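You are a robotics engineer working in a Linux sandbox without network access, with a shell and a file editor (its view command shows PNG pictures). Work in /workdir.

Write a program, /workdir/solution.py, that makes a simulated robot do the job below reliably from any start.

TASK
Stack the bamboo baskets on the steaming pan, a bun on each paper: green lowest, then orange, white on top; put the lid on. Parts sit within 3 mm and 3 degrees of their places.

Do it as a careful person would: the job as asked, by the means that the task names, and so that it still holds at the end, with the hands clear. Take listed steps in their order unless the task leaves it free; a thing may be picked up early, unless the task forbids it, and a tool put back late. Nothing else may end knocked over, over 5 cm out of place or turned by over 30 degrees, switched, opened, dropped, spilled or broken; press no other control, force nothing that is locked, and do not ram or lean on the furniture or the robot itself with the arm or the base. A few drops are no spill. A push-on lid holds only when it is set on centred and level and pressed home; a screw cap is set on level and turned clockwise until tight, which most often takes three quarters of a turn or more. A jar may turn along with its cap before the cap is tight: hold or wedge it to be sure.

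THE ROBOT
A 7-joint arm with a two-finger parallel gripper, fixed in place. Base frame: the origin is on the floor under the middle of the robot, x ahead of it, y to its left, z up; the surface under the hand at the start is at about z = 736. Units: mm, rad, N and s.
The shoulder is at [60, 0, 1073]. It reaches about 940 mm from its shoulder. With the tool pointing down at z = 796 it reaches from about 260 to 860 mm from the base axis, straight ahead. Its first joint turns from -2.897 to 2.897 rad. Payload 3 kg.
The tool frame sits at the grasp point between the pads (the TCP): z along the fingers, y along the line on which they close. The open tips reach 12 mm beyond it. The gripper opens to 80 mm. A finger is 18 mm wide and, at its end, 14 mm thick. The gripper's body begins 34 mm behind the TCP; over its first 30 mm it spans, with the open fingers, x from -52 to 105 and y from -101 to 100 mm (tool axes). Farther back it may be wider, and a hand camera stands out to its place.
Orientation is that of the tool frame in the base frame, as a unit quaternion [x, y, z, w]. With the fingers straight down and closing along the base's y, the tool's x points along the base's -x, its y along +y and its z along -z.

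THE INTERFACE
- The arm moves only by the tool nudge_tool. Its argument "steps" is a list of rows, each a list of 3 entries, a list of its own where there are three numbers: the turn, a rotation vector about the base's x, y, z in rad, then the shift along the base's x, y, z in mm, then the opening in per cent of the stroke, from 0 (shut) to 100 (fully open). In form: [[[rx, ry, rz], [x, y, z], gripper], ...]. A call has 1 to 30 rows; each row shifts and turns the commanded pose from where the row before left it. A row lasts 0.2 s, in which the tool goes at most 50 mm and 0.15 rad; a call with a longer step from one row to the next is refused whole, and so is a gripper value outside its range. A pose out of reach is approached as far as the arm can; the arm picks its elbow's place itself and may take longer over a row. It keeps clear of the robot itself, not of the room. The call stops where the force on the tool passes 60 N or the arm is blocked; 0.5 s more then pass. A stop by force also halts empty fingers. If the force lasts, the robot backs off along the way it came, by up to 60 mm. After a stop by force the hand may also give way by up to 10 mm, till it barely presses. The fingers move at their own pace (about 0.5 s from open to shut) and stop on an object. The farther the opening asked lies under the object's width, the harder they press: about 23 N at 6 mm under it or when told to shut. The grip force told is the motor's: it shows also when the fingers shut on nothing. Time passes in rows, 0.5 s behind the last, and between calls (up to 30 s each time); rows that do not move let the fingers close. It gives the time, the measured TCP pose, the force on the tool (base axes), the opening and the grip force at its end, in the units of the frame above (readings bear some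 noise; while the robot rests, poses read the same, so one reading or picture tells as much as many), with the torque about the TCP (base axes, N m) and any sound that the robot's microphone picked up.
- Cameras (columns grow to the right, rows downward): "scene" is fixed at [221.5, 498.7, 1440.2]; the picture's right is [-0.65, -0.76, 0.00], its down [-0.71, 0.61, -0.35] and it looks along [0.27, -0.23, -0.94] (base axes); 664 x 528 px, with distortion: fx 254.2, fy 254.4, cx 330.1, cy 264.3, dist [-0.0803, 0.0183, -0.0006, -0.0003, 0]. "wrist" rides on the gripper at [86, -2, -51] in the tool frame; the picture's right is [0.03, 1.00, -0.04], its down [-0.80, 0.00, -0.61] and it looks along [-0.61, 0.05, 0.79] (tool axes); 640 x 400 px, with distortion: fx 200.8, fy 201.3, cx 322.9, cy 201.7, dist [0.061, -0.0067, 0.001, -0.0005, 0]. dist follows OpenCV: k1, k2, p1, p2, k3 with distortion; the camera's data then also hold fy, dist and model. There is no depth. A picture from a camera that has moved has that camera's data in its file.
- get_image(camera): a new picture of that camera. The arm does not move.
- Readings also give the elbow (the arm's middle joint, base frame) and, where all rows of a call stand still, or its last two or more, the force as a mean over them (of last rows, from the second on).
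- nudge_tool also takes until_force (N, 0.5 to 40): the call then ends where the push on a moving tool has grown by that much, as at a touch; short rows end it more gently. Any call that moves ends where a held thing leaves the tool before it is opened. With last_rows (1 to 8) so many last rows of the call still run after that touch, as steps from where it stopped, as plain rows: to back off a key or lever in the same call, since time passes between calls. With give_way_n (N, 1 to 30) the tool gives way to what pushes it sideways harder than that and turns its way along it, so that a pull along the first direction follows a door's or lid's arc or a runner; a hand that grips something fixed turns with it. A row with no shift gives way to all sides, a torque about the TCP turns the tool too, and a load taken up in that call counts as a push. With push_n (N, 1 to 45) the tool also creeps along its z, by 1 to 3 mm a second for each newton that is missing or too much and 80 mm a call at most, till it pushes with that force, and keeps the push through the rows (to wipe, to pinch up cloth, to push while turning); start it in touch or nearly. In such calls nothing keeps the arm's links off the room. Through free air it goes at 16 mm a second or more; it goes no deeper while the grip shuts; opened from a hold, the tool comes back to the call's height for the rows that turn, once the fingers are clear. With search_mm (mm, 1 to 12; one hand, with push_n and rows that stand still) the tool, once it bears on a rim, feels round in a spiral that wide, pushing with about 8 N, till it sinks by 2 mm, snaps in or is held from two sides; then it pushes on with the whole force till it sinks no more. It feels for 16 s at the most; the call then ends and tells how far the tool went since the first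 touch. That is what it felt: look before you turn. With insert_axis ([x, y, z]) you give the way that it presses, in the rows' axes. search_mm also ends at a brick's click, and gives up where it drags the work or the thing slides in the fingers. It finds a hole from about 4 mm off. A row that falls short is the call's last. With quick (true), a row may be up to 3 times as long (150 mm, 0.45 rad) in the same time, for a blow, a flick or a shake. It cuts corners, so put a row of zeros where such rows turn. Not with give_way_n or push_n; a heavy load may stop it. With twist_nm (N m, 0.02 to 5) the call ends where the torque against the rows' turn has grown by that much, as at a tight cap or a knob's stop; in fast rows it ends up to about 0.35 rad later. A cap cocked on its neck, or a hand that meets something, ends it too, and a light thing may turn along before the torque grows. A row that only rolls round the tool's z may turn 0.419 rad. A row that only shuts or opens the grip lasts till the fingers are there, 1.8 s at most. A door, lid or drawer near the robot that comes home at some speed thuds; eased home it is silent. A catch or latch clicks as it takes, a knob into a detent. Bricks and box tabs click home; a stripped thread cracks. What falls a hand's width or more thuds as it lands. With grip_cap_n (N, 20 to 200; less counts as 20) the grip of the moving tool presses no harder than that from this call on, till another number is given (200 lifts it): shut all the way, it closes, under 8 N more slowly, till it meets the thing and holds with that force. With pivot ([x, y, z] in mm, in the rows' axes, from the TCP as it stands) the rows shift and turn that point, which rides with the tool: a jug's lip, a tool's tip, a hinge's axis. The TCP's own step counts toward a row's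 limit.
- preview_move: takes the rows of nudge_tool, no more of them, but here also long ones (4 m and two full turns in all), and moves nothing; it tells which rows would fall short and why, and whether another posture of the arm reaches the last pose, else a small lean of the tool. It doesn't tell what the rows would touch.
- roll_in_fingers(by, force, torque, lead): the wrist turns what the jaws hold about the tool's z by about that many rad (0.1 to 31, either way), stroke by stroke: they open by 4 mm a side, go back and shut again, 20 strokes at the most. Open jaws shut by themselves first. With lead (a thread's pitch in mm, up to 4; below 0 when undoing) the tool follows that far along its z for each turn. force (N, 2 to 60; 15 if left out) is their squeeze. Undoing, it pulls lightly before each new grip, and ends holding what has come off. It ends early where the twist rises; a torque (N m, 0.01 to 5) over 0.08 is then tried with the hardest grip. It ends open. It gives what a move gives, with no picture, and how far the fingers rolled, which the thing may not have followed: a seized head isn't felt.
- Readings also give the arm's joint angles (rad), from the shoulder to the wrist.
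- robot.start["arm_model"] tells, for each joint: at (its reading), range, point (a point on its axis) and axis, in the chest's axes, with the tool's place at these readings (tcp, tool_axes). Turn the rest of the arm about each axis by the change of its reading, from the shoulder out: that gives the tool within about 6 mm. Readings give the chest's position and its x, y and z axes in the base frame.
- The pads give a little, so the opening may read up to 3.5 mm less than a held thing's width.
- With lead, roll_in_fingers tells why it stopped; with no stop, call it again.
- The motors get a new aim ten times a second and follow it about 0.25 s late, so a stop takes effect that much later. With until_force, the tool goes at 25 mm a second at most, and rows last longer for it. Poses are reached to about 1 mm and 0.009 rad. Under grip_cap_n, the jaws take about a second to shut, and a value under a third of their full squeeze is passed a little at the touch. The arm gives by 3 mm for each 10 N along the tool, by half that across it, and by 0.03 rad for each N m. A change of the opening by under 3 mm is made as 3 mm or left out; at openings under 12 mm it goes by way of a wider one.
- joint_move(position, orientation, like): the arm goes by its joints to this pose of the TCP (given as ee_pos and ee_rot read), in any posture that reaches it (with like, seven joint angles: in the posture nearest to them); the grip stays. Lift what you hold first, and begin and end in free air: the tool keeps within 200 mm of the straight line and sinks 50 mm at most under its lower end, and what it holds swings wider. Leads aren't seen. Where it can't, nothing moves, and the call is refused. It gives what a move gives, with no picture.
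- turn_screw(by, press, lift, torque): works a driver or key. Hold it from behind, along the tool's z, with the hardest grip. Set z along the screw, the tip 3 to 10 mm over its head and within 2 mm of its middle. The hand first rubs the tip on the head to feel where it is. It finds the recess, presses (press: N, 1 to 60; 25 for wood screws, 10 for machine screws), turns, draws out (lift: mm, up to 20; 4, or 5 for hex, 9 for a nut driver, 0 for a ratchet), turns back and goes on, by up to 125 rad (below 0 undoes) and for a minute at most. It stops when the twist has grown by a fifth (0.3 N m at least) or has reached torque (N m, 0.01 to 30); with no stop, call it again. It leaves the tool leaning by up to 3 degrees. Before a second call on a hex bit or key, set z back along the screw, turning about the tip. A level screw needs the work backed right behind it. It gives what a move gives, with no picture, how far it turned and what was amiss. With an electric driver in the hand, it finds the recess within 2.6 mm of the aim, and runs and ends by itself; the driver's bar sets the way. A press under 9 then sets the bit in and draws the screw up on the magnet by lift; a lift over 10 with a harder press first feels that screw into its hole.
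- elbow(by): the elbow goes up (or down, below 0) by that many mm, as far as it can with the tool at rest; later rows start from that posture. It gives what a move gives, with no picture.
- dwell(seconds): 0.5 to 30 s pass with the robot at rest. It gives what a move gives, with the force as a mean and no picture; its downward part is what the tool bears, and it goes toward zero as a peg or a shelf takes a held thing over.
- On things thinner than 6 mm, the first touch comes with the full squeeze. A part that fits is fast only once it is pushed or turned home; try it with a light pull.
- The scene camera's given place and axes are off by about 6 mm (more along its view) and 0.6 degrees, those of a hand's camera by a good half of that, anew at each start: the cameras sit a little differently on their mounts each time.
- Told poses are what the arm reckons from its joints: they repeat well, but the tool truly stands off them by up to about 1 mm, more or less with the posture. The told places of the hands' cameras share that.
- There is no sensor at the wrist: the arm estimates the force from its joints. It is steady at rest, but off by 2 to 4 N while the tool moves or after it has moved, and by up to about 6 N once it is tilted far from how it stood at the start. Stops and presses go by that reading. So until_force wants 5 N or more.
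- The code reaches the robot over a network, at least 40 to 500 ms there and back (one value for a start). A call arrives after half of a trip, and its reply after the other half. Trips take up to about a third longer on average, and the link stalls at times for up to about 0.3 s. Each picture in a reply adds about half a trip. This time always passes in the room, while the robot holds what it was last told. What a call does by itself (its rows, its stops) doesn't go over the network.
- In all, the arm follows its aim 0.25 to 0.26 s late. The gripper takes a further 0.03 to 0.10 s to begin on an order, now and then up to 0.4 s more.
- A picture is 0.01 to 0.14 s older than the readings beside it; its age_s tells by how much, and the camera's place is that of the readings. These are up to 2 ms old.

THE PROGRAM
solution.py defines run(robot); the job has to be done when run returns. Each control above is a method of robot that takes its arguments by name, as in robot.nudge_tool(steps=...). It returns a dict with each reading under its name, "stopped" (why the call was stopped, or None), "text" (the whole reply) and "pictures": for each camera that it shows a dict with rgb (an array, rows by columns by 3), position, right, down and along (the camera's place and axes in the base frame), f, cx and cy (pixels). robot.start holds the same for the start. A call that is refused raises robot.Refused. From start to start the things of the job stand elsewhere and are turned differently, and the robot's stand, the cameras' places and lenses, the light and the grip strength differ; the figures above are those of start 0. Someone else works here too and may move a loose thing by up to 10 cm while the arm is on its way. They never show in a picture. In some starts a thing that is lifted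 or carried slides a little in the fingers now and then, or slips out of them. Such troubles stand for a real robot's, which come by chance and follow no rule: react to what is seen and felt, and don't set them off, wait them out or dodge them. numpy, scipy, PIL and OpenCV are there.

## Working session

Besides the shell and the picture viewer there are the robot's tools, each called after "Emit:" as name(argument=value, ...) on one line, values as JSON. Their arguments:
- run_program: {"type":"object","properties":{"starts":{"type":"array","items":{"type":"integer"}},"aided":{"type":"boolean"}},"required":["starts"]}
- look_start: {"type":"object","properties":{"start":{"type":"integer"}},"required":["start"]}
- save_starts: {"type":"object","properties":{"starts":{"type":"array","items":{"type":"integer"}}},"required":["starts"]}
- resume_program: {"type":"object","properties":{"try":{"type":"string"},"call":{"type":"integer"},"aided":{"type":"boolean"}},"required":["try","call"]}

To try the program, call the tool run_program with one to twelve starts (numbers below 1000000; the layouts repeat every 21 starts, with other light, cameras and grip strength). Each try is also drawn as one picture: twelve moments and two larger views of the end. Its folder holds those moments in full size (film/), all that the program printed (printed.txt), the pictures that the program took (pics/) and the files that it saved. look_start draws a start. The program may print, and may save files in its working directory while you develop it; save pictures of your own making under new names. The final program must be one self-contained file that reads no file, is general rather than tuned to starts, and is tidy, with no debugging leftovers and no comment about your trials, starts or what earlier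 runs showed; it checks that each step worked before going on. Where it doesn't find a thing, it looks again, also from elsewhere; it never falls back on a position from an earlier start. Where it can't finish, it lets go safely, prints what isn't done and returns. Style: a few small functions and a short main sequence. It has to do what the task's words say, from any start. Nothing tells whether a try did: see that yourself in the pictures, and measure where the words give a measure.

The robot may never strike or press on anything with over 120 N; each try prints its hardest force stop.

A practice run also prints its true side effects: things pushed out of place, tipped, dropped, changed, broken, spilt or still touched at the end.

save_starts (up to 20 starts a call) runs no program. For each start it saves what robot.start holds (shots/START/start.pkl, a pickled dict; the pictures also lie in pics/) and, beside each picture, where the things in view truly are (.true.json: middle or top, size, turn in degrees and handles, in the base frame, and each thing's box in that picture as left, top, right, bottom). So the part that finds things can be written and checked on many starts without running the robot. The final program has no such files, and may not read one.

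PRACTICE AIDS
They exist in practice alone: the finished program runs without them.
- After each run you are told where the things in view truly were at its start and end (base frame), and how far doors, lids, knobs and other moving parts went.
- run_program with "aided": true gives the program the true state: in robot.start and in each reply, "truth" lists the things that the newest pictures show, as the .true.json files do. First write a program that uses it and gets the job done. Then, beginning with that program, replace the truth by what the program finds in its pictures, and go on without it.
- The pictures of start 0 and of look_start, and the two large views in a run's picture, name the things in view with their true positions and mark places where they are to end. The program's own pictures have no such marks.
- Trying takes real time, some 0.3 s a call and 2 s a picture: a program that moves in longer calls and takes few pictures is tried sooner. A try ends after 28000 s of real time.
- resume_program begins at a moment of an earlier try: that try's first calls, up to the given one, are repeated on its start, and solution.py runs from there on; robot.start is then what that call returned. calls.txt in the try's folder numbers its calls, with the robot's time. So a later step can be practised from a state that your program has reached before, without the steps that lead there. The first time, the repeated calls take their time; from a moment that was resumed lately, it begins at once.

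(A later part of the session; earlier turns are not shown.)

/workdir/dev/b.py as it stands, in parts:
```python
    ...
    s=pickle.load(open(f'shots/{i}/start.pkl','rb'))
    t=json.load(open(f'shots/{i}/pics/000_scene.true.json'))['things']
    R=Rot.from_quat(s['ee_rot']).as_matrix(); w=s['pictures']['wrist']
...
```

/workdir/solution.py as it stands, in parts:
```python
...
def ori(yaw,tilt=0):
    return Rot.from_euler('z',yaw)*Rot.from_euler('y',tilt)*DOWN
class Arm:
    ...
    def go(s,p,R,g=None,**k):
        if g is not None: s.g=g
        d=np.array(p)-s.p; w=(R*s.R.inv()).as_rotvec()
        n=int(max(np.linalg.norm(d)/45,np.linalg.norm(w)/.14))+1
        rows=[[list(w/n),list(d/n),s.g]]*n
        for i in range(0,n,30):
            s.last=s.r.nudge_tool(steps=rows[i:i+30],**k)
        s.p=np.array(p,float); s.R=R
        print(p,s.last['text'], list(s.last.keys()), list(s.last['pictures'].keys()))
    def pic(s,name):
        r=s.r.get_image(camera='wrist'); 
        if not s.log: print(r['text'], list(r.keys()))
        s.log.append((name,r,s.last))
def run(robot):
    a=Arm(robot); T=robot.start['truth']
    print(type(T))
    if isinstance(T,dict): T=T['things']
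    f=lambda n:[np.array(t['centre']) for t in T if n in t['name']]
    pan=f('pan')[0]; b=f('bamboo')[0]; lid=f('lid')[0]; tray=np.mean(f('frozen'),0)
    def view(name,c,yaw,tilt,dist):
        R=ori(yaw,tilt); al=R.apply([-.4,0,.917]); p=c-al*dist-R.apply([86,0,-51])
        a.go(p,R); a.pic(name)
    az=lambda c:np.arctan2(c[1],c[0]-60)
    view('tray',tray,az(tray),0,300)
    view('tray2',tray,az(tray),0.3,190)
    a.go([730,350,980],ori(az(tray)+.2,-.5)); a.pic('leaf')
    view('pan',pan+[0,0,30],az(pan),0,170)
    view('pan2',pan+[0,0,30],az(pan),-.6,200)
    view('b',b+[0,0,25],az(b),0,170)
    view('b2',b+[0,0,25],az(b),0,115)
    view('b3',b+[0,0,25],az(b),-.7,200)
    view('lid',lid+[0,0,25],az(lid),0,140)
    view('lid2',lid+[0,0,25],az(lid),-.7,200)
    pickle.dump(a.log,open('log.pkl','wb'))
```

View /workdir/dev/v1.png

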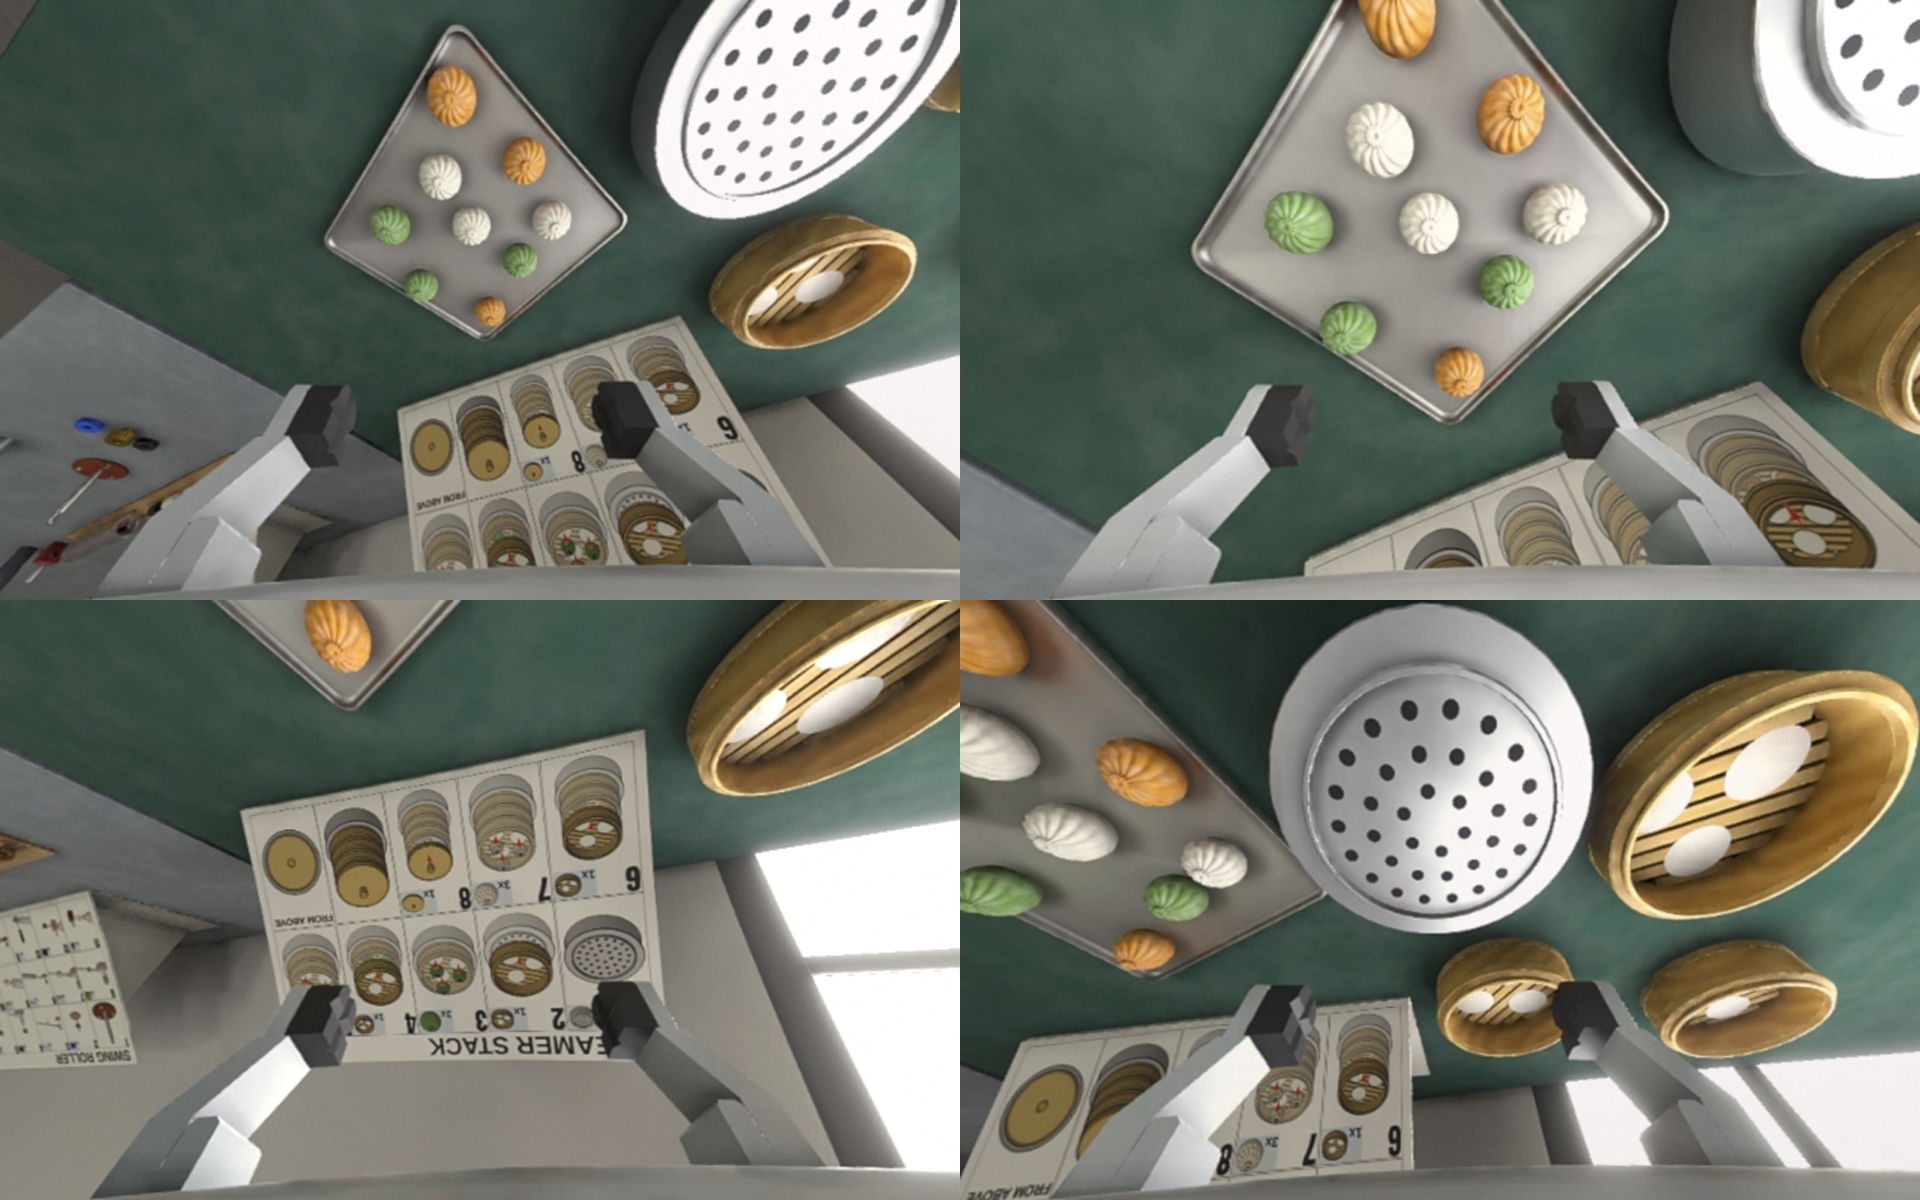

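View /workdir/dev/v2.png

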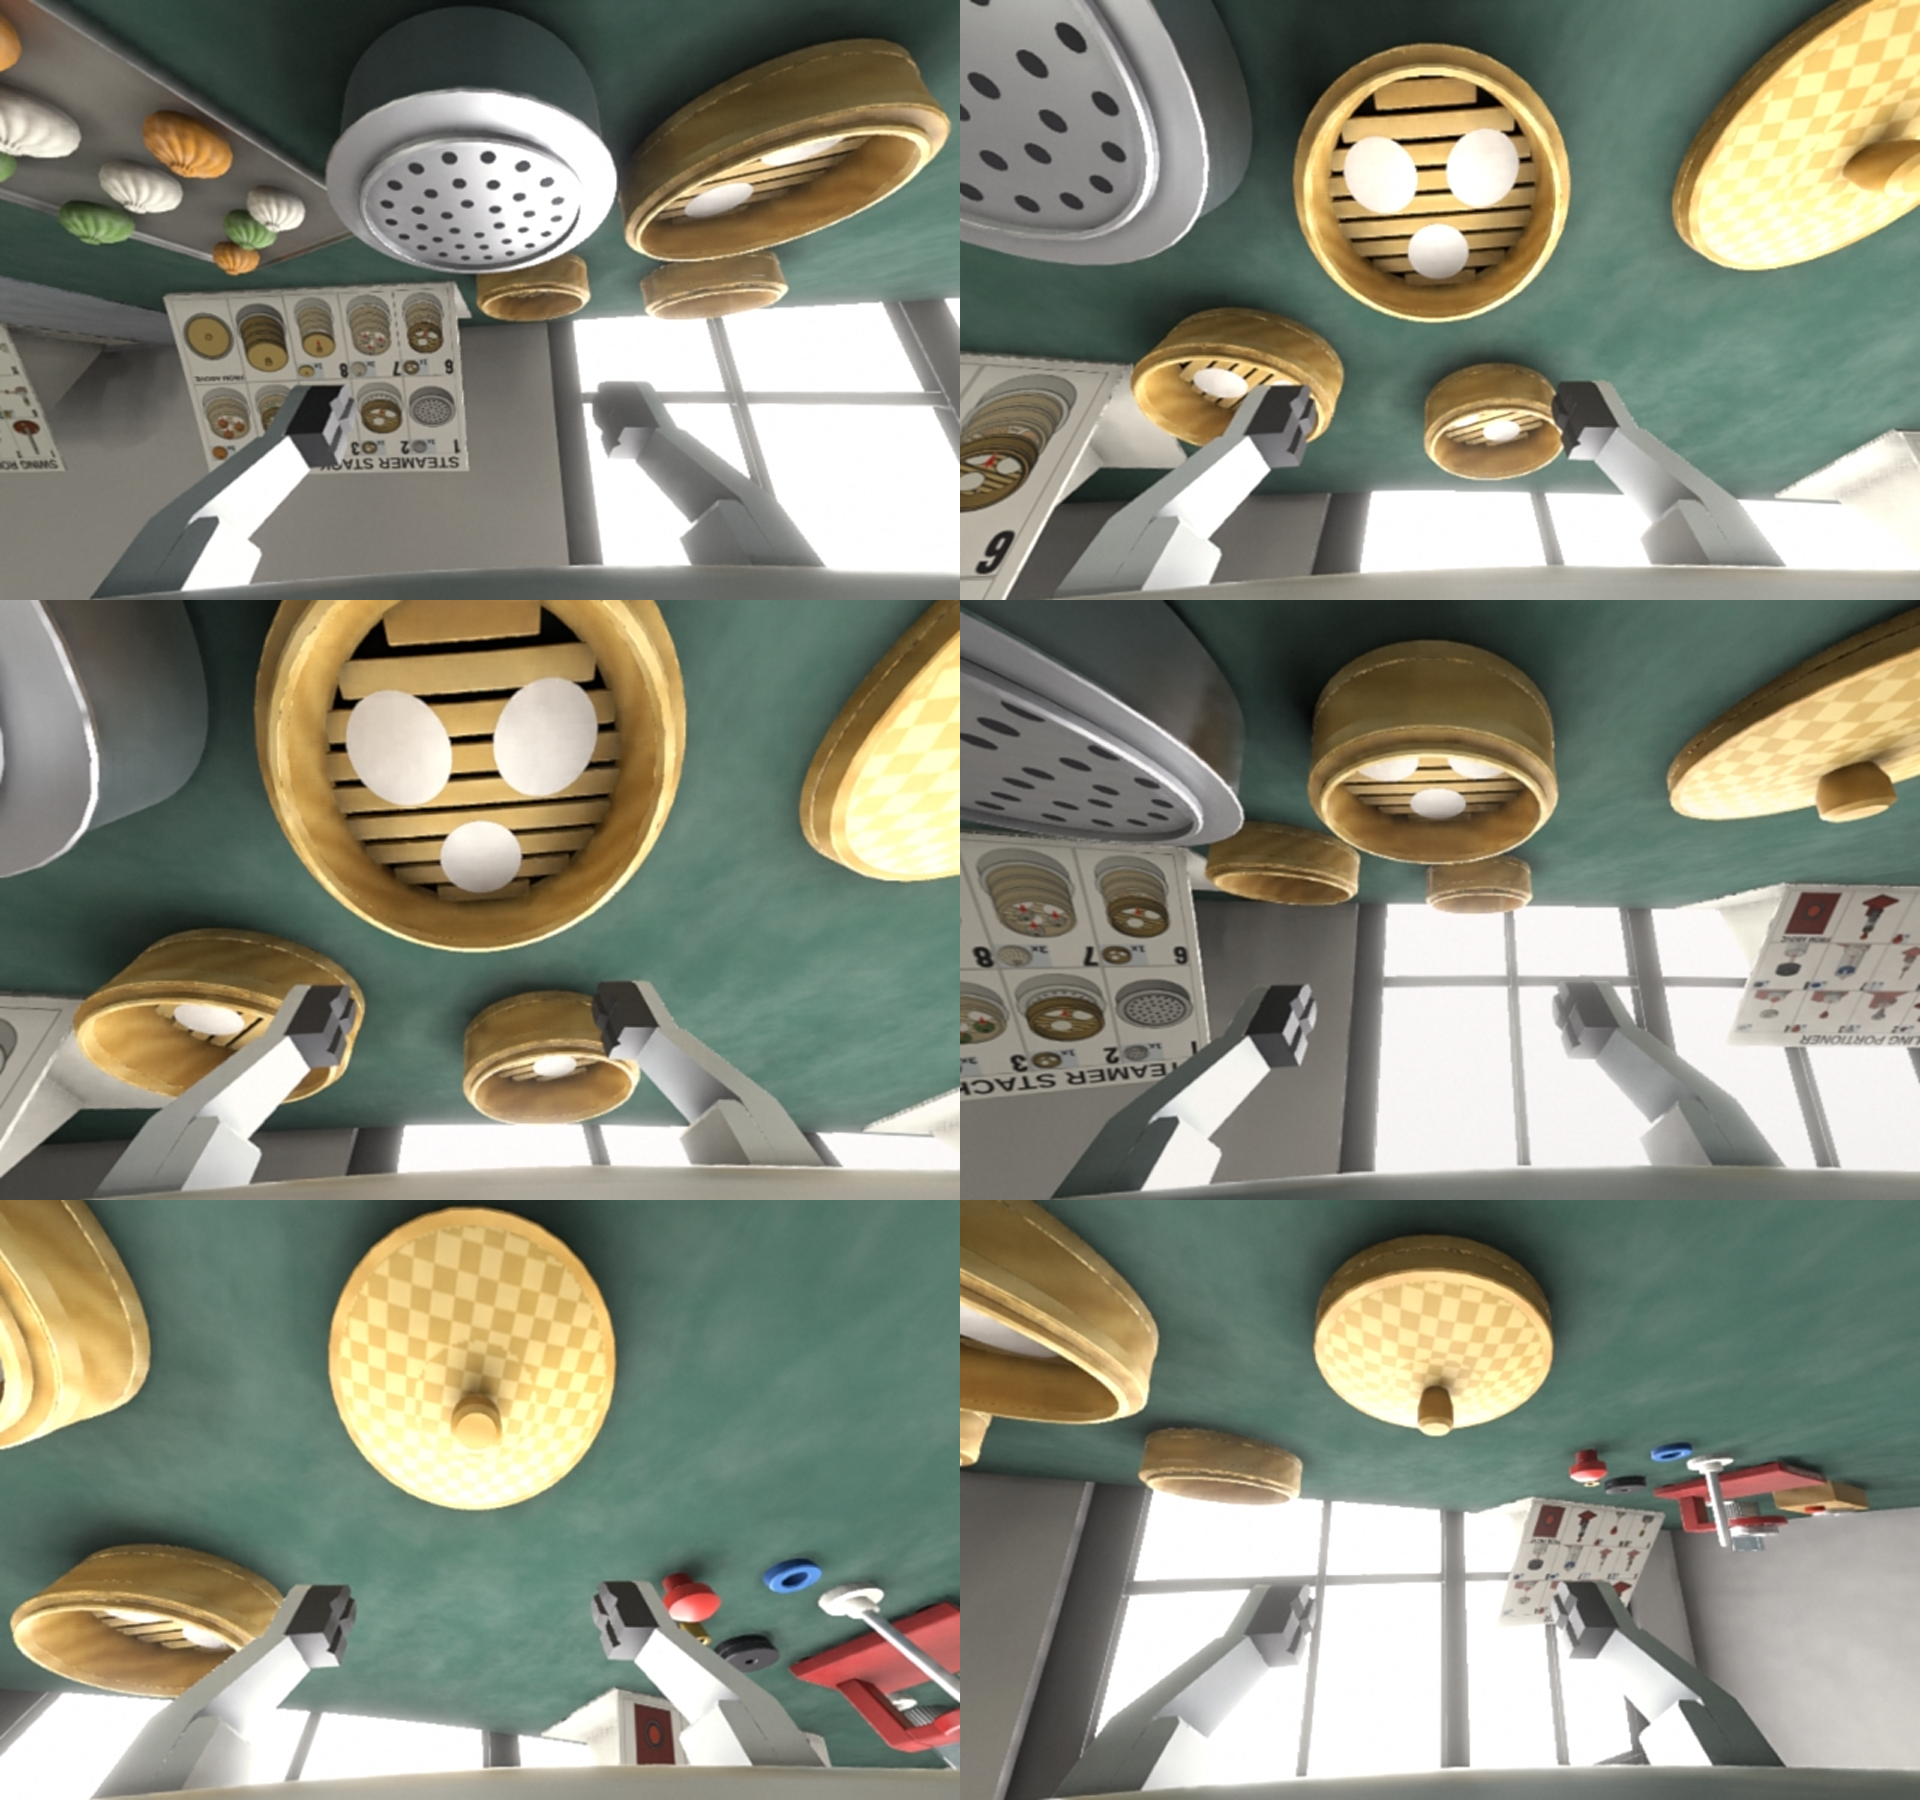

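View /workdir/runs/003_start0/film.png

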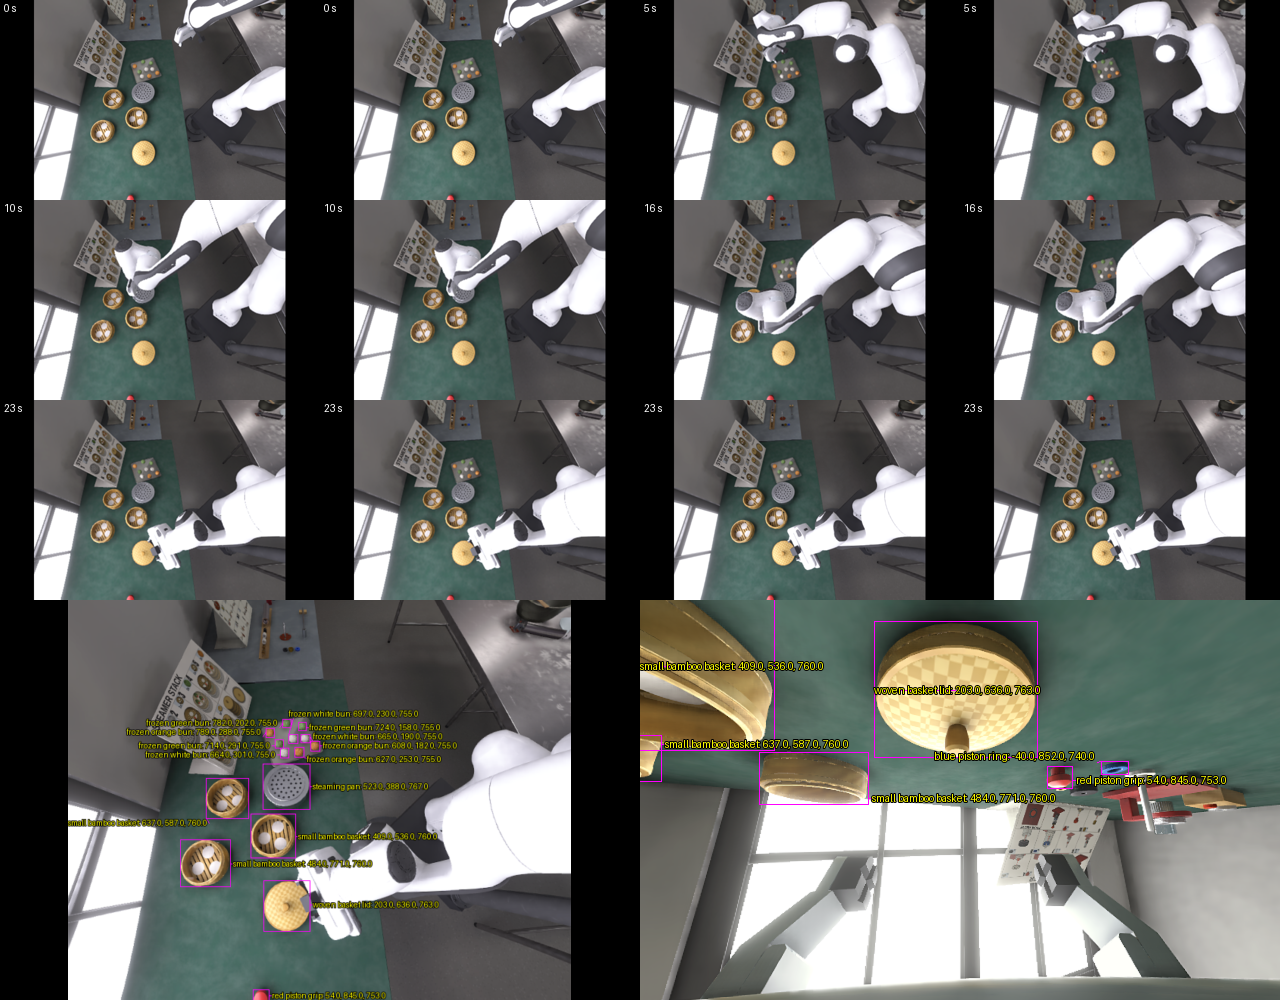

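```bash
cd /workdir; python3 - <<'E'
import json
print([(json.load(open(f'shots/{i}/pics/000_scene.true.json'))['things'][0]['yaw']) for i in range(21)])
s=open('solution.py').read()
s=s.replace("        print(p,s.last['text'], list(s.last.keys()), list(s.last['pictures'].keys()))\n","        print(np.round(s.last['ee_pos']-s.p,1), np.round((Rot.from_quat(s.last['ee_rot'])*R.inv()).as_rotvec(),3),s.last['stopped'])\n")
s=s.replace("        if not s.log: print(r['text'], list(r.keys()))\n","")
i=s.index("    view('tray',tray")
s=s[:i]+'''    for yaw,tilt,d in [(0,0,190),(1.2,0,190),(2.4,0,200),(3.1,0.3,200),(1.5,.3,200),(-1.2,0,190),(0,-.45,200),(0,.45,220),(0,0,330)]:
        view('pan',pan+[0,0,30],az(pan)+yaw,tilt,d)
    view('tray',tray,az(tray),0,250)
    view('tray',tray,az(tray)+1,0,200)
    view('tray',tray,az(tray)-1,0,200)
    a.go([800,330,920],ori(az(tray)+.4,-.75)); a.pic('leaf')
    a.go([810,330,1010],ori(az(tray)+.4,-.75)); a.pic('leaf')
    view('b',b+[0,0,25],az(b),0,200)
    view('b',b+[0,0,25],az(b)+1.3,0,160)
    view('b',b+[0,0,25],az(b)-1.3,-.5,170)
    for r,tilt,yaw in [(780,0,0),(790,0,0),(800,0,0),(810,0,0),(830,-.2,0),(845,-.2,0),(870,.55,3.1),(883,.6,3.1)]:
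        p=np.array([60+r*np.cos(1),r*np.sin(1),775]); R=ori(1+yaw,tilt); R1=ori(1+yaw/2)
        rows=[[list((R1*a.R.inv()).as_rotvec()),[0,0,0],100],[list((R*R1.inv()).as_rotvec()),list(p-a.p),100]]
        x=robot.preview_move(steps=rows); print(r,tilt,x)
    pickle.dump(a.log,open('log.pkl','wb'))
'''
open('solution.py','w').write(s)
E
```

```text
[53.0, -79.0, -66.0, -68.0, 165.0, -15.0, -37.0, -96.0, -91.0, -171.0, -56.0, -37.0, -106.0, -41.0, -49.0, -28.0, -71.0, -138.0, 27.0, -59.0, -63.0]
```

Emit:
run_program(starts=[0], aided=true)

```text
start 0: the program ran to its end; ended at 54 s after 42 calls; force stops 0; side effects: none; picture: runs/004_start0/film.png
truly, at the start (base frame, mm): steaming pan middle [523.0, 388.0, 767.0], turned 53.0 degrees; small bamboo basket middle [409.0, 536.0, 760.0], turned -28.0 degrees; frozen green bun middle [782.0, 202.0, 755.0], turned -146.0 degrees; frozen green bun middle [724.0, 158.0, 755.0], turned 35.0 degrees; frozen green bun middle [714.0, 291.0, 755.0], turned -96.0 degrees; small bamboo basket middle [484.0, 771.0, 760.0], turned -6.0 degrees; frozen orange bun middle [627.0, 253.0, 755.0], turned 129.0 degrees; frozen orange bun middle [608.0, 182.0, 755.0], turned 16.0 degrees; frozen orange bun middle [789.0, 288.0, 755.0], turned -51.0 degrees; small bamboo basket middle [637.0, 587.0, 760.0], turned 10.0 degrees; frozen white bun middle [697.0, 230.0, 755.0], turned 20.0 degrees; frozen white bun middle [665.0, 190.0, 755.0], turned 66.0 degrees; frozen white bun middle [664.0, 301.0, 755.0], turned -109.0 degrees; woven basket lid middle [203.0, 636.0, 763.0], turned -23.0 degrees; soup bun tray middle [705.0, 237.0, 741.0], turned -20.0 degrees
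truly, at the end (base frame, mm): steaming pan middle [523.0, 388.0, 767.0], turned 53.0 degrees; small bamboo basket middle [409.0, 536.0, 760.0], turned -28.0 degrees; frozen green bun middle [782.0, 202.0, 755.0], turned -146.0 degrees; frozen green bun middle [724.0, 158.0, 755.0], turned 35.0 degrees; frozen green bun middle [714.0, 291.0, 755.0], turned -96.0 degrees; small bamboo basket middle [484.0, 771.0, 760.0], turned -6.0 degrees; frozen orange bun middle [627.0, 253.0, 755.0], turned 129.0 degrees; frozen orange bun middle [608.0, 182.0, 755.0], turned 16.0 degrees; frozen orange bun middle [789.0, 288.0, 755.0], turned -51.0 degrees; small bamboo basket middle [637.0, 587.0, 760.0], turned 10.0 degrees; frozen white bun middle [697.0, 230.0, 755.0], turned 20.0 degrees; frozen white bun middle [665.0, 190.0, 755.0], turned 66.0 degrees; frozen white bun middle [664.0, 301.0, 755.0], turned -109.0 degrees; woven basket lid middle [203.0, 636.0, 763.0], turned -23.0 degrees
740.0, 769.0]}, {'name': 'frozen white bun', 'centre': [664.0, 301.0, 755.0], 'size': [36.0, 36.0, 30.0], 'yaw': -109.0, 'tilt': 0, 'foot_top_z': [740.0, 769.0]}, {'name': 'woven basket lid', 'centre': [203.0, 636.0, 763.0], 'size': [147.0, 147.0, 54.0], 'yaw': -23.0, 'tilt': 0, 'foot_top_z': [736.0, 789.0]}], 'pictures': {}}
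883 0.6 {'stopped': None, 'text': 'every row is in reach', 'every row is in reach': '', 'truth': [{'name': 'steaming pan', 'centre': [523.0, 388.0, 767.0], 'size': [168.0, 168.0, 63.0], 'yaw': 53.0, 'tilt': 0, 'foot_top_z': [736.0, 798.0]}, {'name': 'small bamboo basket', 'centre': [409.0, 536.0, 760.0], 'size': [147.0, 147.0, 49.0], 'yaw': -28.0, 'tilt': 0, 'foot_top_z': [736.0, 785.0]}, {'name': 'frozen green bun', 'centre': [782.0, 202.0, 755.0], 'size': [36.0, 36.0, 30.0], 'yaw': -146.0, 'tilt': 0, 'foot_top_z': [740.0, 769.0]}, {'name': 'frozen green bun', 'centre': [724.0, 158.0, 755.0], 'size': [36.0, 36.0, 30.0], 'yaw': 35.0, 'tilt': 0, 'foot_top_z': [740.0, 769.0]}, {'name': 'frozen green bun', 'centre': [714.0, 291.0, 755.0], 'size': [36.0, 36.0, 30.0], 'yaw': -96.0, 'tilt': 0, 'foot_top_z': [740.0, 769.0]}, {'name': 'small bamboo basket', 'centre': [484.0, 771.0, 760.0], 'size': [147.0, 147.0, 49.0], 'yaw': -6.0, 'tilt': 0, 'foot_top_z': [736.0, 785.0]}, {'name': 'frozen orange bun', 'centre': [627.0, 253.0, 755.0], 'size': [36.0, 36.0, 30.0], 'yaw': 129.0, 'tilt': 0, 'foot_top_z': [740.0, 769.0]}, {'name': 'frozen orange bun', 'centre': [608.0, 182.0, 755.0], 'size': [36.0, 36.0, 30.0], 'yaw': 16.0, 'tilt': 0, 'foot_top_z': [740.0, 769.0]}, {'name': 'frozen orange bun', 'centre': [789.0, 288.0, 755.0], 'size': [36.0, 36.0, 30.0], 'yaw': -51.0, 'tilt': 0, 'foot_top_z': [740.0, 769.0]}, {'name': 'small bamboo basket', 'centre': [637.0, 587.0, 760.0], 'size': [147.0, 147.0, 49.0], 'yaw': 10.0, 'tilt': 0, 'foot_top_z': [736.0, 785.0]}, {'name': 'frozen white bun', 'centre': [697.0, 230.0, 755.0], 'size': [36.0, 36.0, 30.0], 'yaw': 20.0, 'tilt': 0, 'foot_top_z': [740.0, 769.0]}, {'name': 'frozen white bun', 'centre': [665.0, 190.0, 755.0], 'size': [36.0, 36.0, 30.0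], 'yaw': 66.0, 'tilt': 0, 'foot_top_z': [740.0, 769.0]}, {'name': 'frozen white bun', 'centre': [664.0, 301.0, 755.0], 'size': [36.0, 36.0, 30.0], 'yaw': -109.0, 'tilt': 0, 'foot_top_z': [740.0, 769.0]}, {'name': 'woven basket lid', 'centre': [203.0, 636.0, 763.0], 'size': [147.0, 147.0, 54.0], 'yaw': -23.0, 'tilt': 0, 'foot_top_z': [736.0, 789.0]}], 'pictures': {}}
```

```bash
cd /workdir; sed "s/, 'truth.*//" runs/004_start0/printed.txt | cut -c1-420; python3 - <<'E'
import pickle,cv2,numpy as np
L=pickle.load(open('runs/004_start0/log.pkl','rb'))
ims=[r['pictures']['wrist']['rgb'][:,:,::-1] for n,r,l in L]
cv2.imwrite('dev/v1.png',np.vstack([np.hstack(ims[i:i+3]) for i in (0,3,6)]))
cv2.imwrite('dev/v2.png',cv2.resize(np.vstack([ims[13][::-1,::-1][30:,100:560],ims[12][::-1,::-1][30:,100:560]]),None,fx=2,fy=2,interpolation=cv2.INTER_CUBIC))
E
```

```text
<class 'list'>
[-0.5  0.3 -0.1] [-0.005  0.002  0.003] None
[ 0.1 -0.1  0.2] [ 0.002 -0.001  0.004] None
[-0.1 -0.4  0.1] [-0.    -0.006  0.   ] None
[-0.  -0.3  0.2] [-0.001 -0.004 -0.001] None
[ 0.5 -0.  -0.5] [ 0.001  0.002 -0.003] None
[ 1.4 -0.9 -0.5] [ 0.     0.002 -0.005] None
[ 0.9 -1.7  0.3] [ 0.003 -0.004  0.002] None
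[ 0.8 -1.5 -0.3] [-0.002  0.002 -0.   ] None
[ 1.1 -2.2 -0.8] [ 0.003 -0.001 -0.006] None
[ 1.4 -1.3  0.4] [-0.004  0.001 -0.007] None
[ 1.1 -1.8 -0. ] [-0.001  0.002  0.005] None
[ 1.  -0.8 -0.1] [ 0.003  0.001 -0.002] None
[ 0.9 -1.   0.9] [ 0.002  0.003 -0.004] None
[-0.3 -0.5  0.4] [ 0.     0.005 -0.002] None
[-0.5 -1.4  0.1] [-0.001 -0.003 -0.008] None
[-0.4 -1.1  0.1] [-0.002 -0.005  0.005] None
[-1.4 -0.9  0.1] [-0.001  0.001  0.002] None
780 0 {'stopped': None, 'text': 'every row is in reach', 'every row is in reach': ''
790 0 {'stopped': None, 'text': 'every row is in reach', 'every row is in reach': ''
800 0 {'stopped': None, 'text': 'every row is in reach', 'every row is in reach': ''
810 0 {'stopped': None, 'text': 'would fall short: row 2 (row 2: the arm is stretched; short by 8.0 mm and 0.0 rad; no clear posture reaches the last pose from here; it does with the tool turned by [0.436, -0.279, 0.0] rad about the base axes)', 'would fall short': 'row 2 (row 2: the arm is stretched; short by 8.0 mm and 0.0 rad; no clear posture reaches the last pose from here; it does with the tool turned by [0.436
830 -0.2 {'stopped': None, 'text': 'every row is in reach', 'every row is in reach': ''
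845 -0.2 {'stopped': None, 'text': 'would fall short: row 2 (row 2: the arm is stretched; short by 8.0 mm and 0.0 rad; no clear posture reaches the last pose from here)', 'would fall short': 'row 2 (row 2: the arm is stretched; short by 8.0 mm and 0.0 rad; no clear posture reaches the last pose from here)'
870 0.55 {'stopped': None, 'text': 'every row is in reach', 'every row is in reach': ''
883 0.6 {'stopped': None, 'text': 'every row is in reach', 'every row is in reach': ''
```

View /workdir/dev/v1.png

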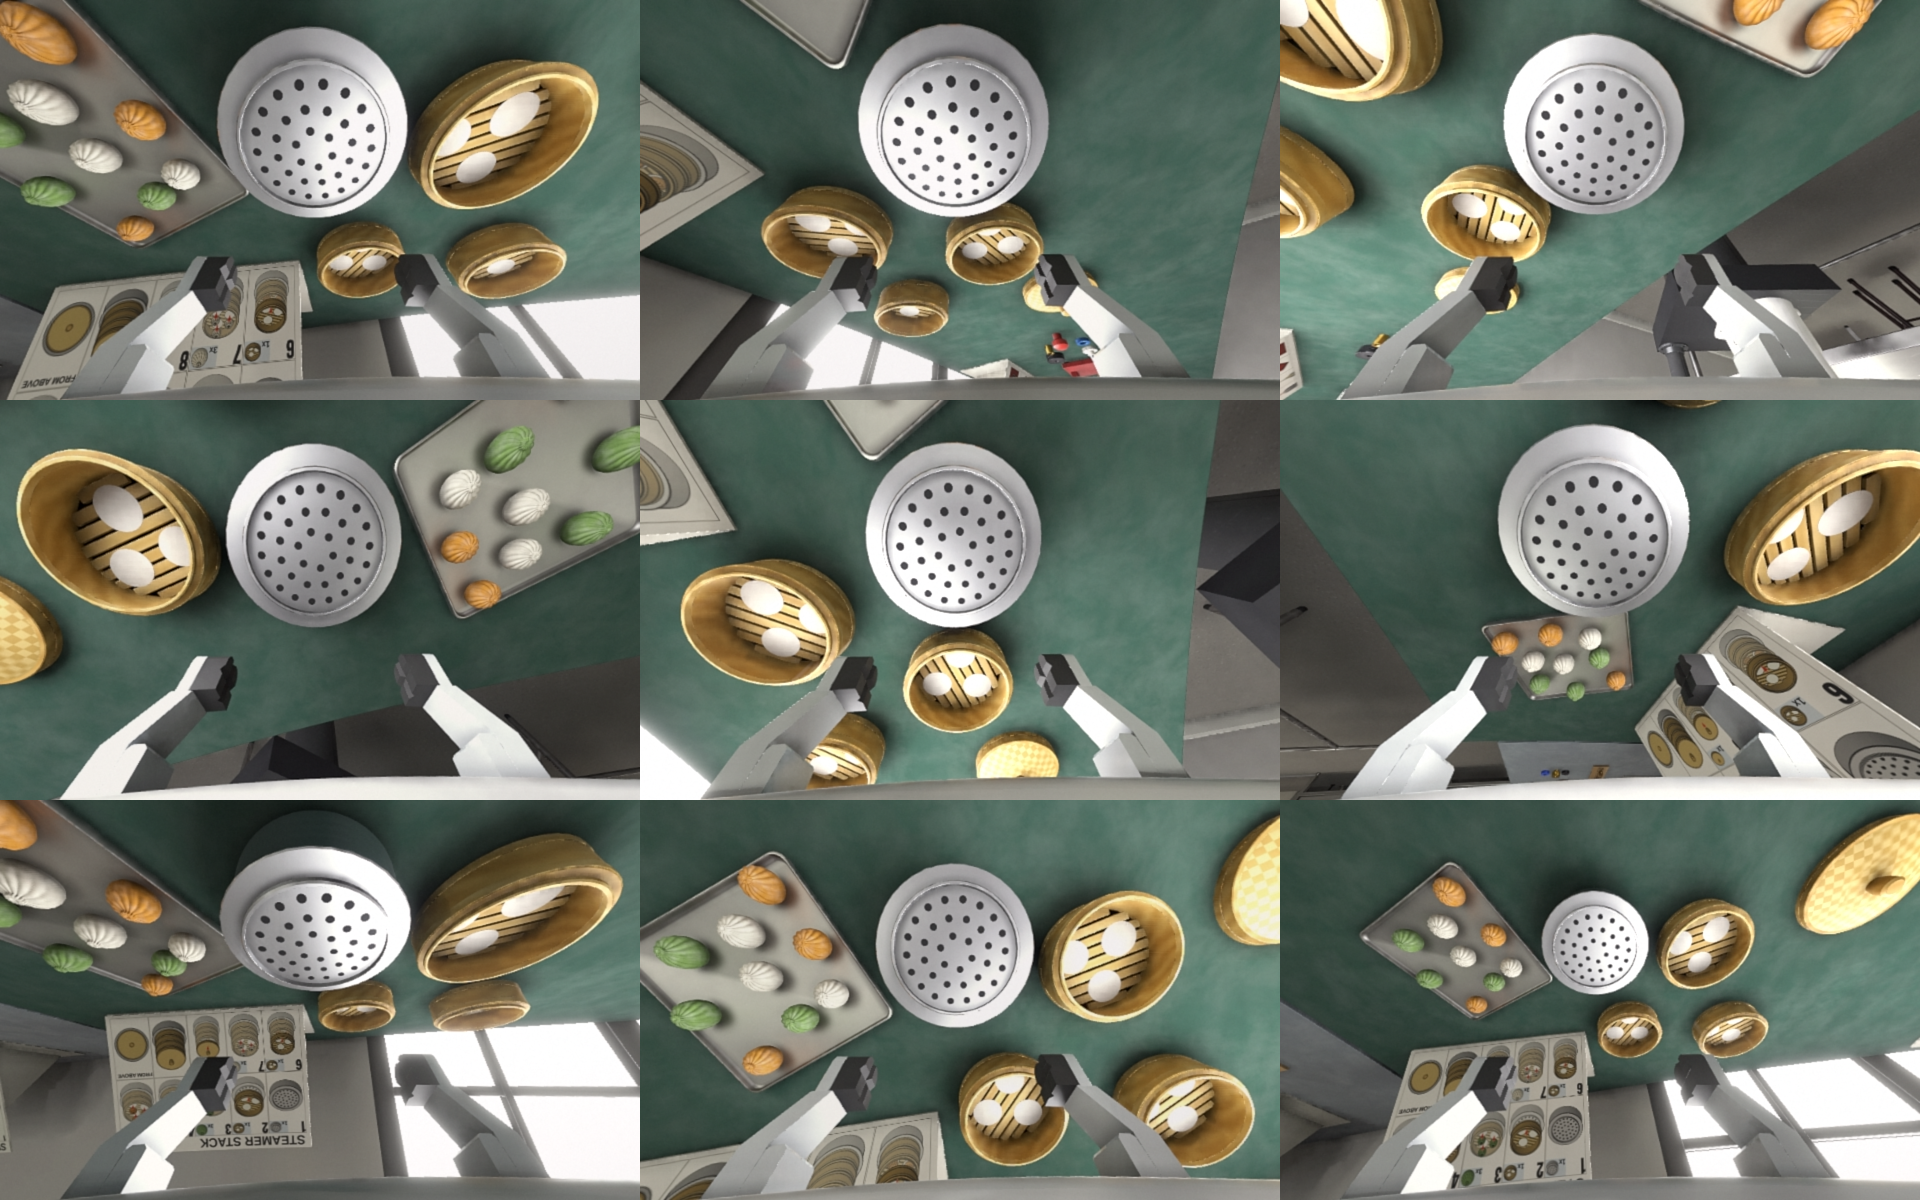

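View /workdir/dev/v2.png

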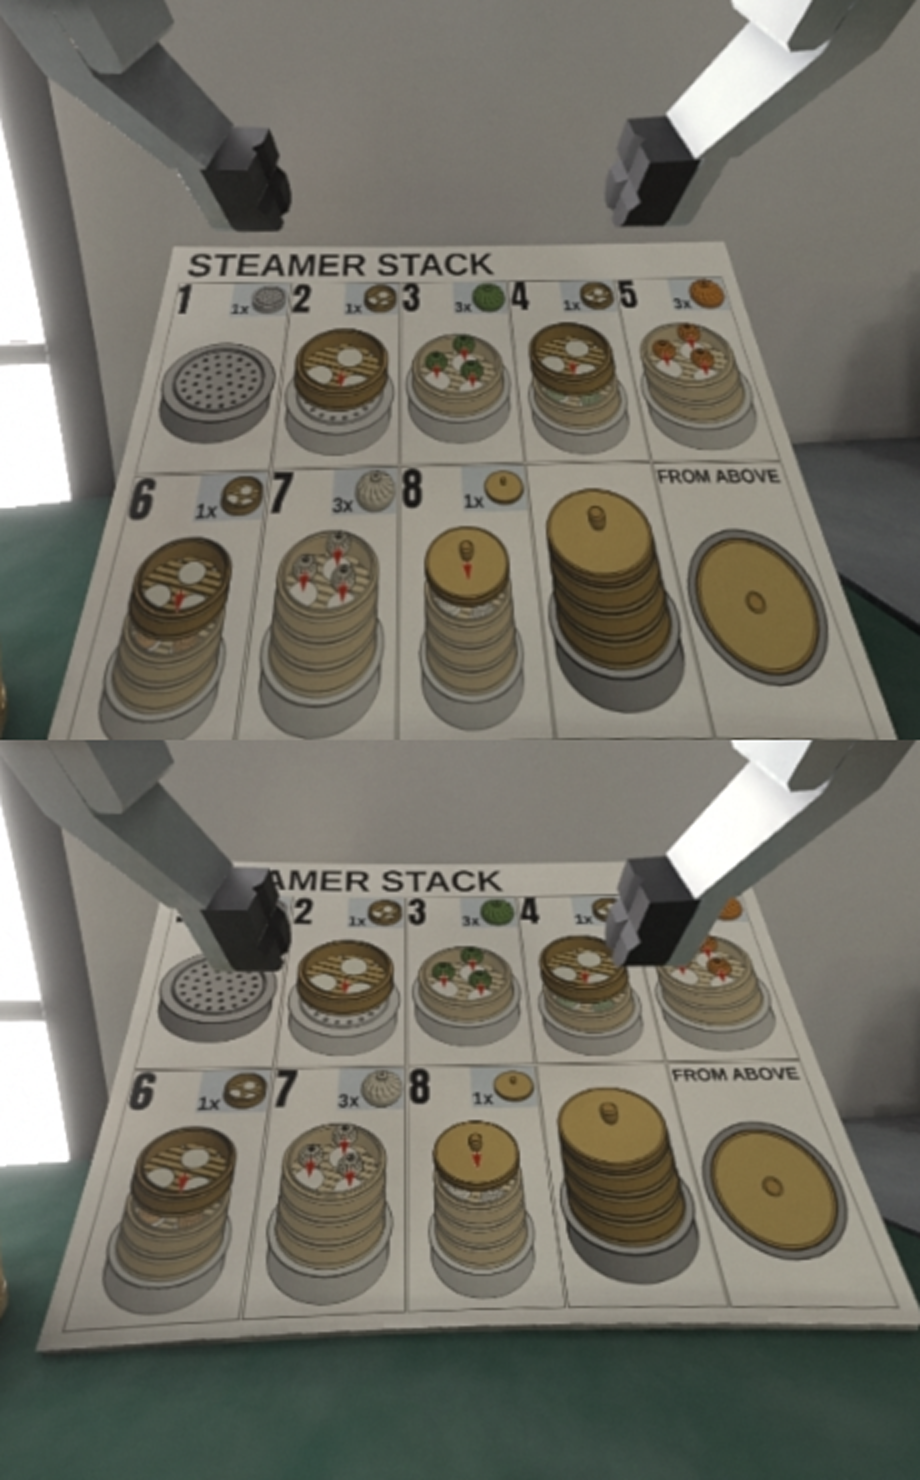

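```bash
cd /workdir; cat > dev/cam.py <<'E'
import numpy as np, cv2, pickle
from scipy.spatial.transform import Rotation as Rot
from scipy import ndimage as ndi
from scipy.optimize import least_squares
np.set_printoptions(precision=2,suppress=True,linewidth=200)
class View:
    def __init__(s,pic,fix=np.zeros(6)):
        s.pic=pic; s.rgb=pic['rgb']
        A=np.array([pic['right'],pic['down'],pic['along']],float).T
        s.R=A@Rot.from_rotvec(fix[3:6]).as_matrix(); s.p=pic['position']+A@fix[:3]
        k=1+(fix[6] if len(fix)>6 else 0)
        s.f=np.array([pic['f'],pic.get('fy',pic['f'])])*k; s.c=np.array([pic['cx'],pic['cy']])+(fix[7:9] if len(fix)>7 else 0); s.d=np.array(pic.get('dist',np.zeros(5)),float)
    def proj(s,P):
        q=(np.asarray(P,float)-s.p)@s.R; z=np.maximum(q[...,2],1e-3); x=q[...,0]/z; y=q[...,1]/z
        r=np.minimum(x*x+y*y,6); k1,k2,p1,p2,k3=s.d; g=1+r*(k1+r*(k2+r*k3))
        return np.stack([x*g+2*p1*x*y+p2*(r+2*x*x),y*g+2*p2*x*y+p1*(r+2*y*y)],-1)*s.f+s.c
    def ray(s,uv):
        K=np.array([[s.f[0],0,s.c[0]],[0,s.f[1],s.c[1]],[0,0,1]])
        n=cv2.undistortPointsIter(np.array(uv,float).reshape(-1,1,2),K,s.d,None,None,(3,50,1e-9))[:,0]
        return np.c_[n,np.ones(len(n))]@s.R.T
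    def plane(s,uv,z):
        r=s.ray(uv); return s.p+r*((z-s.p[2])/r[:,2])[:,None]
    def sample(s,P):
        uv=s.proj(P).astype(np.float32); return cv2.remap(s.rgb,uv[...,0],uv[...,1],cv2.INTER_CUBIC)
    def top(s,c,half,step):
        a=np.arange(-half,half+step/2,step); X,Y=np.meshgrid(a,a,indexing='ij'); P=np.stack([X+c[0],Y+c[1],X*0+c[2]],-1)
        return s.sample(P),P
E
cat > dev/c.py <<'E'
from cam import *
L=pickle.load(open('runs/004_start0/log.pkl','rb'))
pics=[r['pictures']['wrist'] for n,r,l in L if n=='pan']
obs=[]
for p in pics:
    v=View(p); im,P=v.top([523,388,794],62,.4); g=im.astype(float).mean(2)
    bg=cv2.morphologyEx(g,cv2.MORPH_CLOSE,cv2.getStructuringElement(cv2.MORPH_ELLIPSE,(31,31)))
    d=1-g/bg; lab,n=ndi.label(d>.33); pts=[]
    for i in range(1,n+1):
        m=lab==i; Q=P[m]
        if 15<m.sum()*.16<60 and np.ptp(Q,axis=0).max()<9: pts.append(Q.mean(0))
    pts=np.array(pts); print(len(pts),pts.mean(0)); obs.append((pts,v.proj(pts)))
ref=obs[0][0]-obs[0][0].mean(0)
U=[]
for pts,uv in obs:
    j=np.linalg.norm(ref[:,None]-(pts-pts.mean(0))[None],axis=2).argmin(1); U.append(uv[j])
for nf in (6,7,9):
    def res(x):
        P=np.c_[x[nf+1:].reshape(-1,2),np.full(len(ref),x[nf])]
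        return np.concatenate([(View(p,x[:nf]).proj(P)-u).ravel() for p,u in zip(pics,U)])
    r=least_squares(res,np.r_[np.zeros(nf),794,obs[0][0][:,:2].ravel()],x_scale='jac'); x=r.x
    print(x[:3],np.degrees(x[3:6]),x[6:nf]*[100,1,1][:nf-6],x[nf],r.fun.std(), r.fun.reshape(len(pics),-1,2).mean(1).ravel())
    P=x[nf+1:].reshape(-1,2); c=P.mean(0); print(c)
    if nf==6: np.save('dev/fix0.npy',x[:6])
q=P-c; ra=np.c_[np.hypot(*q.T),(np.degrees(np.arctan2(q[:,1],q[:,0]))-53)%360]
print(ra[np.lexsort((ra[:,1],np.round(ra[:,0]/16)))].T)
E
python3 dev/c.py
```

```text
37 [520.7  388.05 794.  ]
37 [525.98 387.55 794.  ]
37 [523.53 389.52 794.  ]
38 [521.16 388.91 794.  ]
38 [521.46 387.03 794.  ]
38 [522.12 388.5  794.  ]
37 [519.31 387.2  794.  ]
38 [523.26 389.9  794.  ]
37 [520.75 387.62 794.  ]
[  0.36   3.5  -12.54] [-0.1   0.28 -0.77] [] 791.9279305098704 1.8376144679038784 [-0.29  0.21  0.15  0.77  0.19 -0.3   0.6   0.2   0.13 -0.06  0.1  -0.73 -0.68  0.17 -0.11  0.09 -0.11 -0.06]
[522.14 389.23]
[ 0.16  2.77 -8.35] [ 1.84  0.11 -1.2 ] [17.06] 792.4071006026164 1.7551904956137965 [-0.43  0.27  0.2   0.82  0.13 -0.33  0.52  0.14  0.14 -0.13  0.01 -0.7  -0.45 -0.01  0.04  0.09 -0.16 -0.12]
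[522.28 389.03]
[ 0.19  3.24 -8.04] [ 4.    0.46 -1.23] [  8.78   0.88 -11.72] 792.2975860122896 1.7480691573171956 [-0.34  0.19  0.19  0.79  0.13 -0.33  0.52  0.12  0.12 -0.09  0.06 -0.69 -0.52 -0.   -0.04  0.04 -0.12 -0.04]
[522.2  389.13]
[[ 15.75  16.03  17.82  19.29  19.14  17.46  33.86  33.17  33.14  33.69  34.56  35.55  36.42  36.98  37.11  36.74  35.95  34.87  51.62  50.98  50.59  50.64  51.    51.56  52.21  52.9   53.58  54.14
   54.62  54.96  55.04  54.96  54.63  54.06  53.3   52.48  71.57]
 [ 58.52 125.37 187.44 243.82 298.27 355.24  28.76  60.09  91.84 123.41 154.24 184.38 213.82 242.71 271.29 299.81 328.71 358.24  19.42  39.87  60.56  81.38 102.17 122.76 143.16 163.35 183.35 203.19
  222.86 242.33 261.73 281.08 300.41 319.85 339.46 359.3   82.83]]
```

```bash
cd /workdir; sed -i 's/and np.ptp(Q,axis=0).max()<9:/and np.ptp(Q,axis=0).max()<9 and np.linalg.norm(Q.mean(0)-[523,388,794])<60:/' dev/c.py; python3 dev/c.py
```

```text
36 [522.3  386.38 794.  ]
36 [524.41 385.87 794.  ]
36 [525.2  387.92 794.  ]
36 [524.38 388.95 794.  ]
36 [524.7 387.  794. ]
36 [522.07 388.54 794.  ]
36 [520.86 385.51 794.  ]
36 [523.26 386.68 794.  ]
36 [522.35 385.95 794.  ]
[-0.75  0.01  2.74] [-0.09  0.38 -0.5 ] [] 792.3782267890169 0.16090795334790534 [ 0.03  0.05 -0.07  0.25 -0.04 -0.27  0.18  0.08  0.17  0.03 -0.11 -0.17 -0.26  0.05  0.25 -0.03 -0.13  0.01]
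[523.6  387.79]
[-0.75  0.01  2.79] [-0.06  0.38 -0.5 ] [0.24] 792.3842584982202 0.16070129839461392 [ 0.03  0.06 -0.07  0.25 -0.04 -0.27  0.17  0.08  0.17  0.03 -0.11 -0.17 -0.25  0.05  0.25 -0.03 -0.13  0.01]
[523.6  387.79]
[-0.7   0.04  2.79] [ 0.06  0.19 -0.6 ] [-0.24 -0.75 -0.66] 792.3795059105066 0.1588204945329512 [ 0.03  0.05 -0.07  0.25 -0.04 -0.27  0.17  0.08  0.16  0.04 -0.11 -0.17 -0.26  0.05  0.24 -0.04 -0.13  0.01]
[523.6  387.79]
[[ 17.7   17.67  17.67  17.66  17.69  17.68  35.33  35.38  35.35  35.35  35.35  35.34  35.34  35.35  35.35  35.35  35.33  35.33  53.07  53.04  53.05  52.99  53.    53.01  53.02  53.02  53.01  53.02
   53.01  53.03  53.06  53.03  53.04  53.03  53.02  53.02]
 [  0.83  60.74 120.74 180.78 240.73 300.72   0.75  30.8   60.77  90.75 120.79 150.74 180.74 210.75 240.75 270.75 300.71 330.75   0.8   20.78  40.77  60.75  80.76 100.79 120.78 140.76 160.74 180.73
  200.76 220.79 240.77 260.77 280.77 300.74 320.75 340.78]]
```

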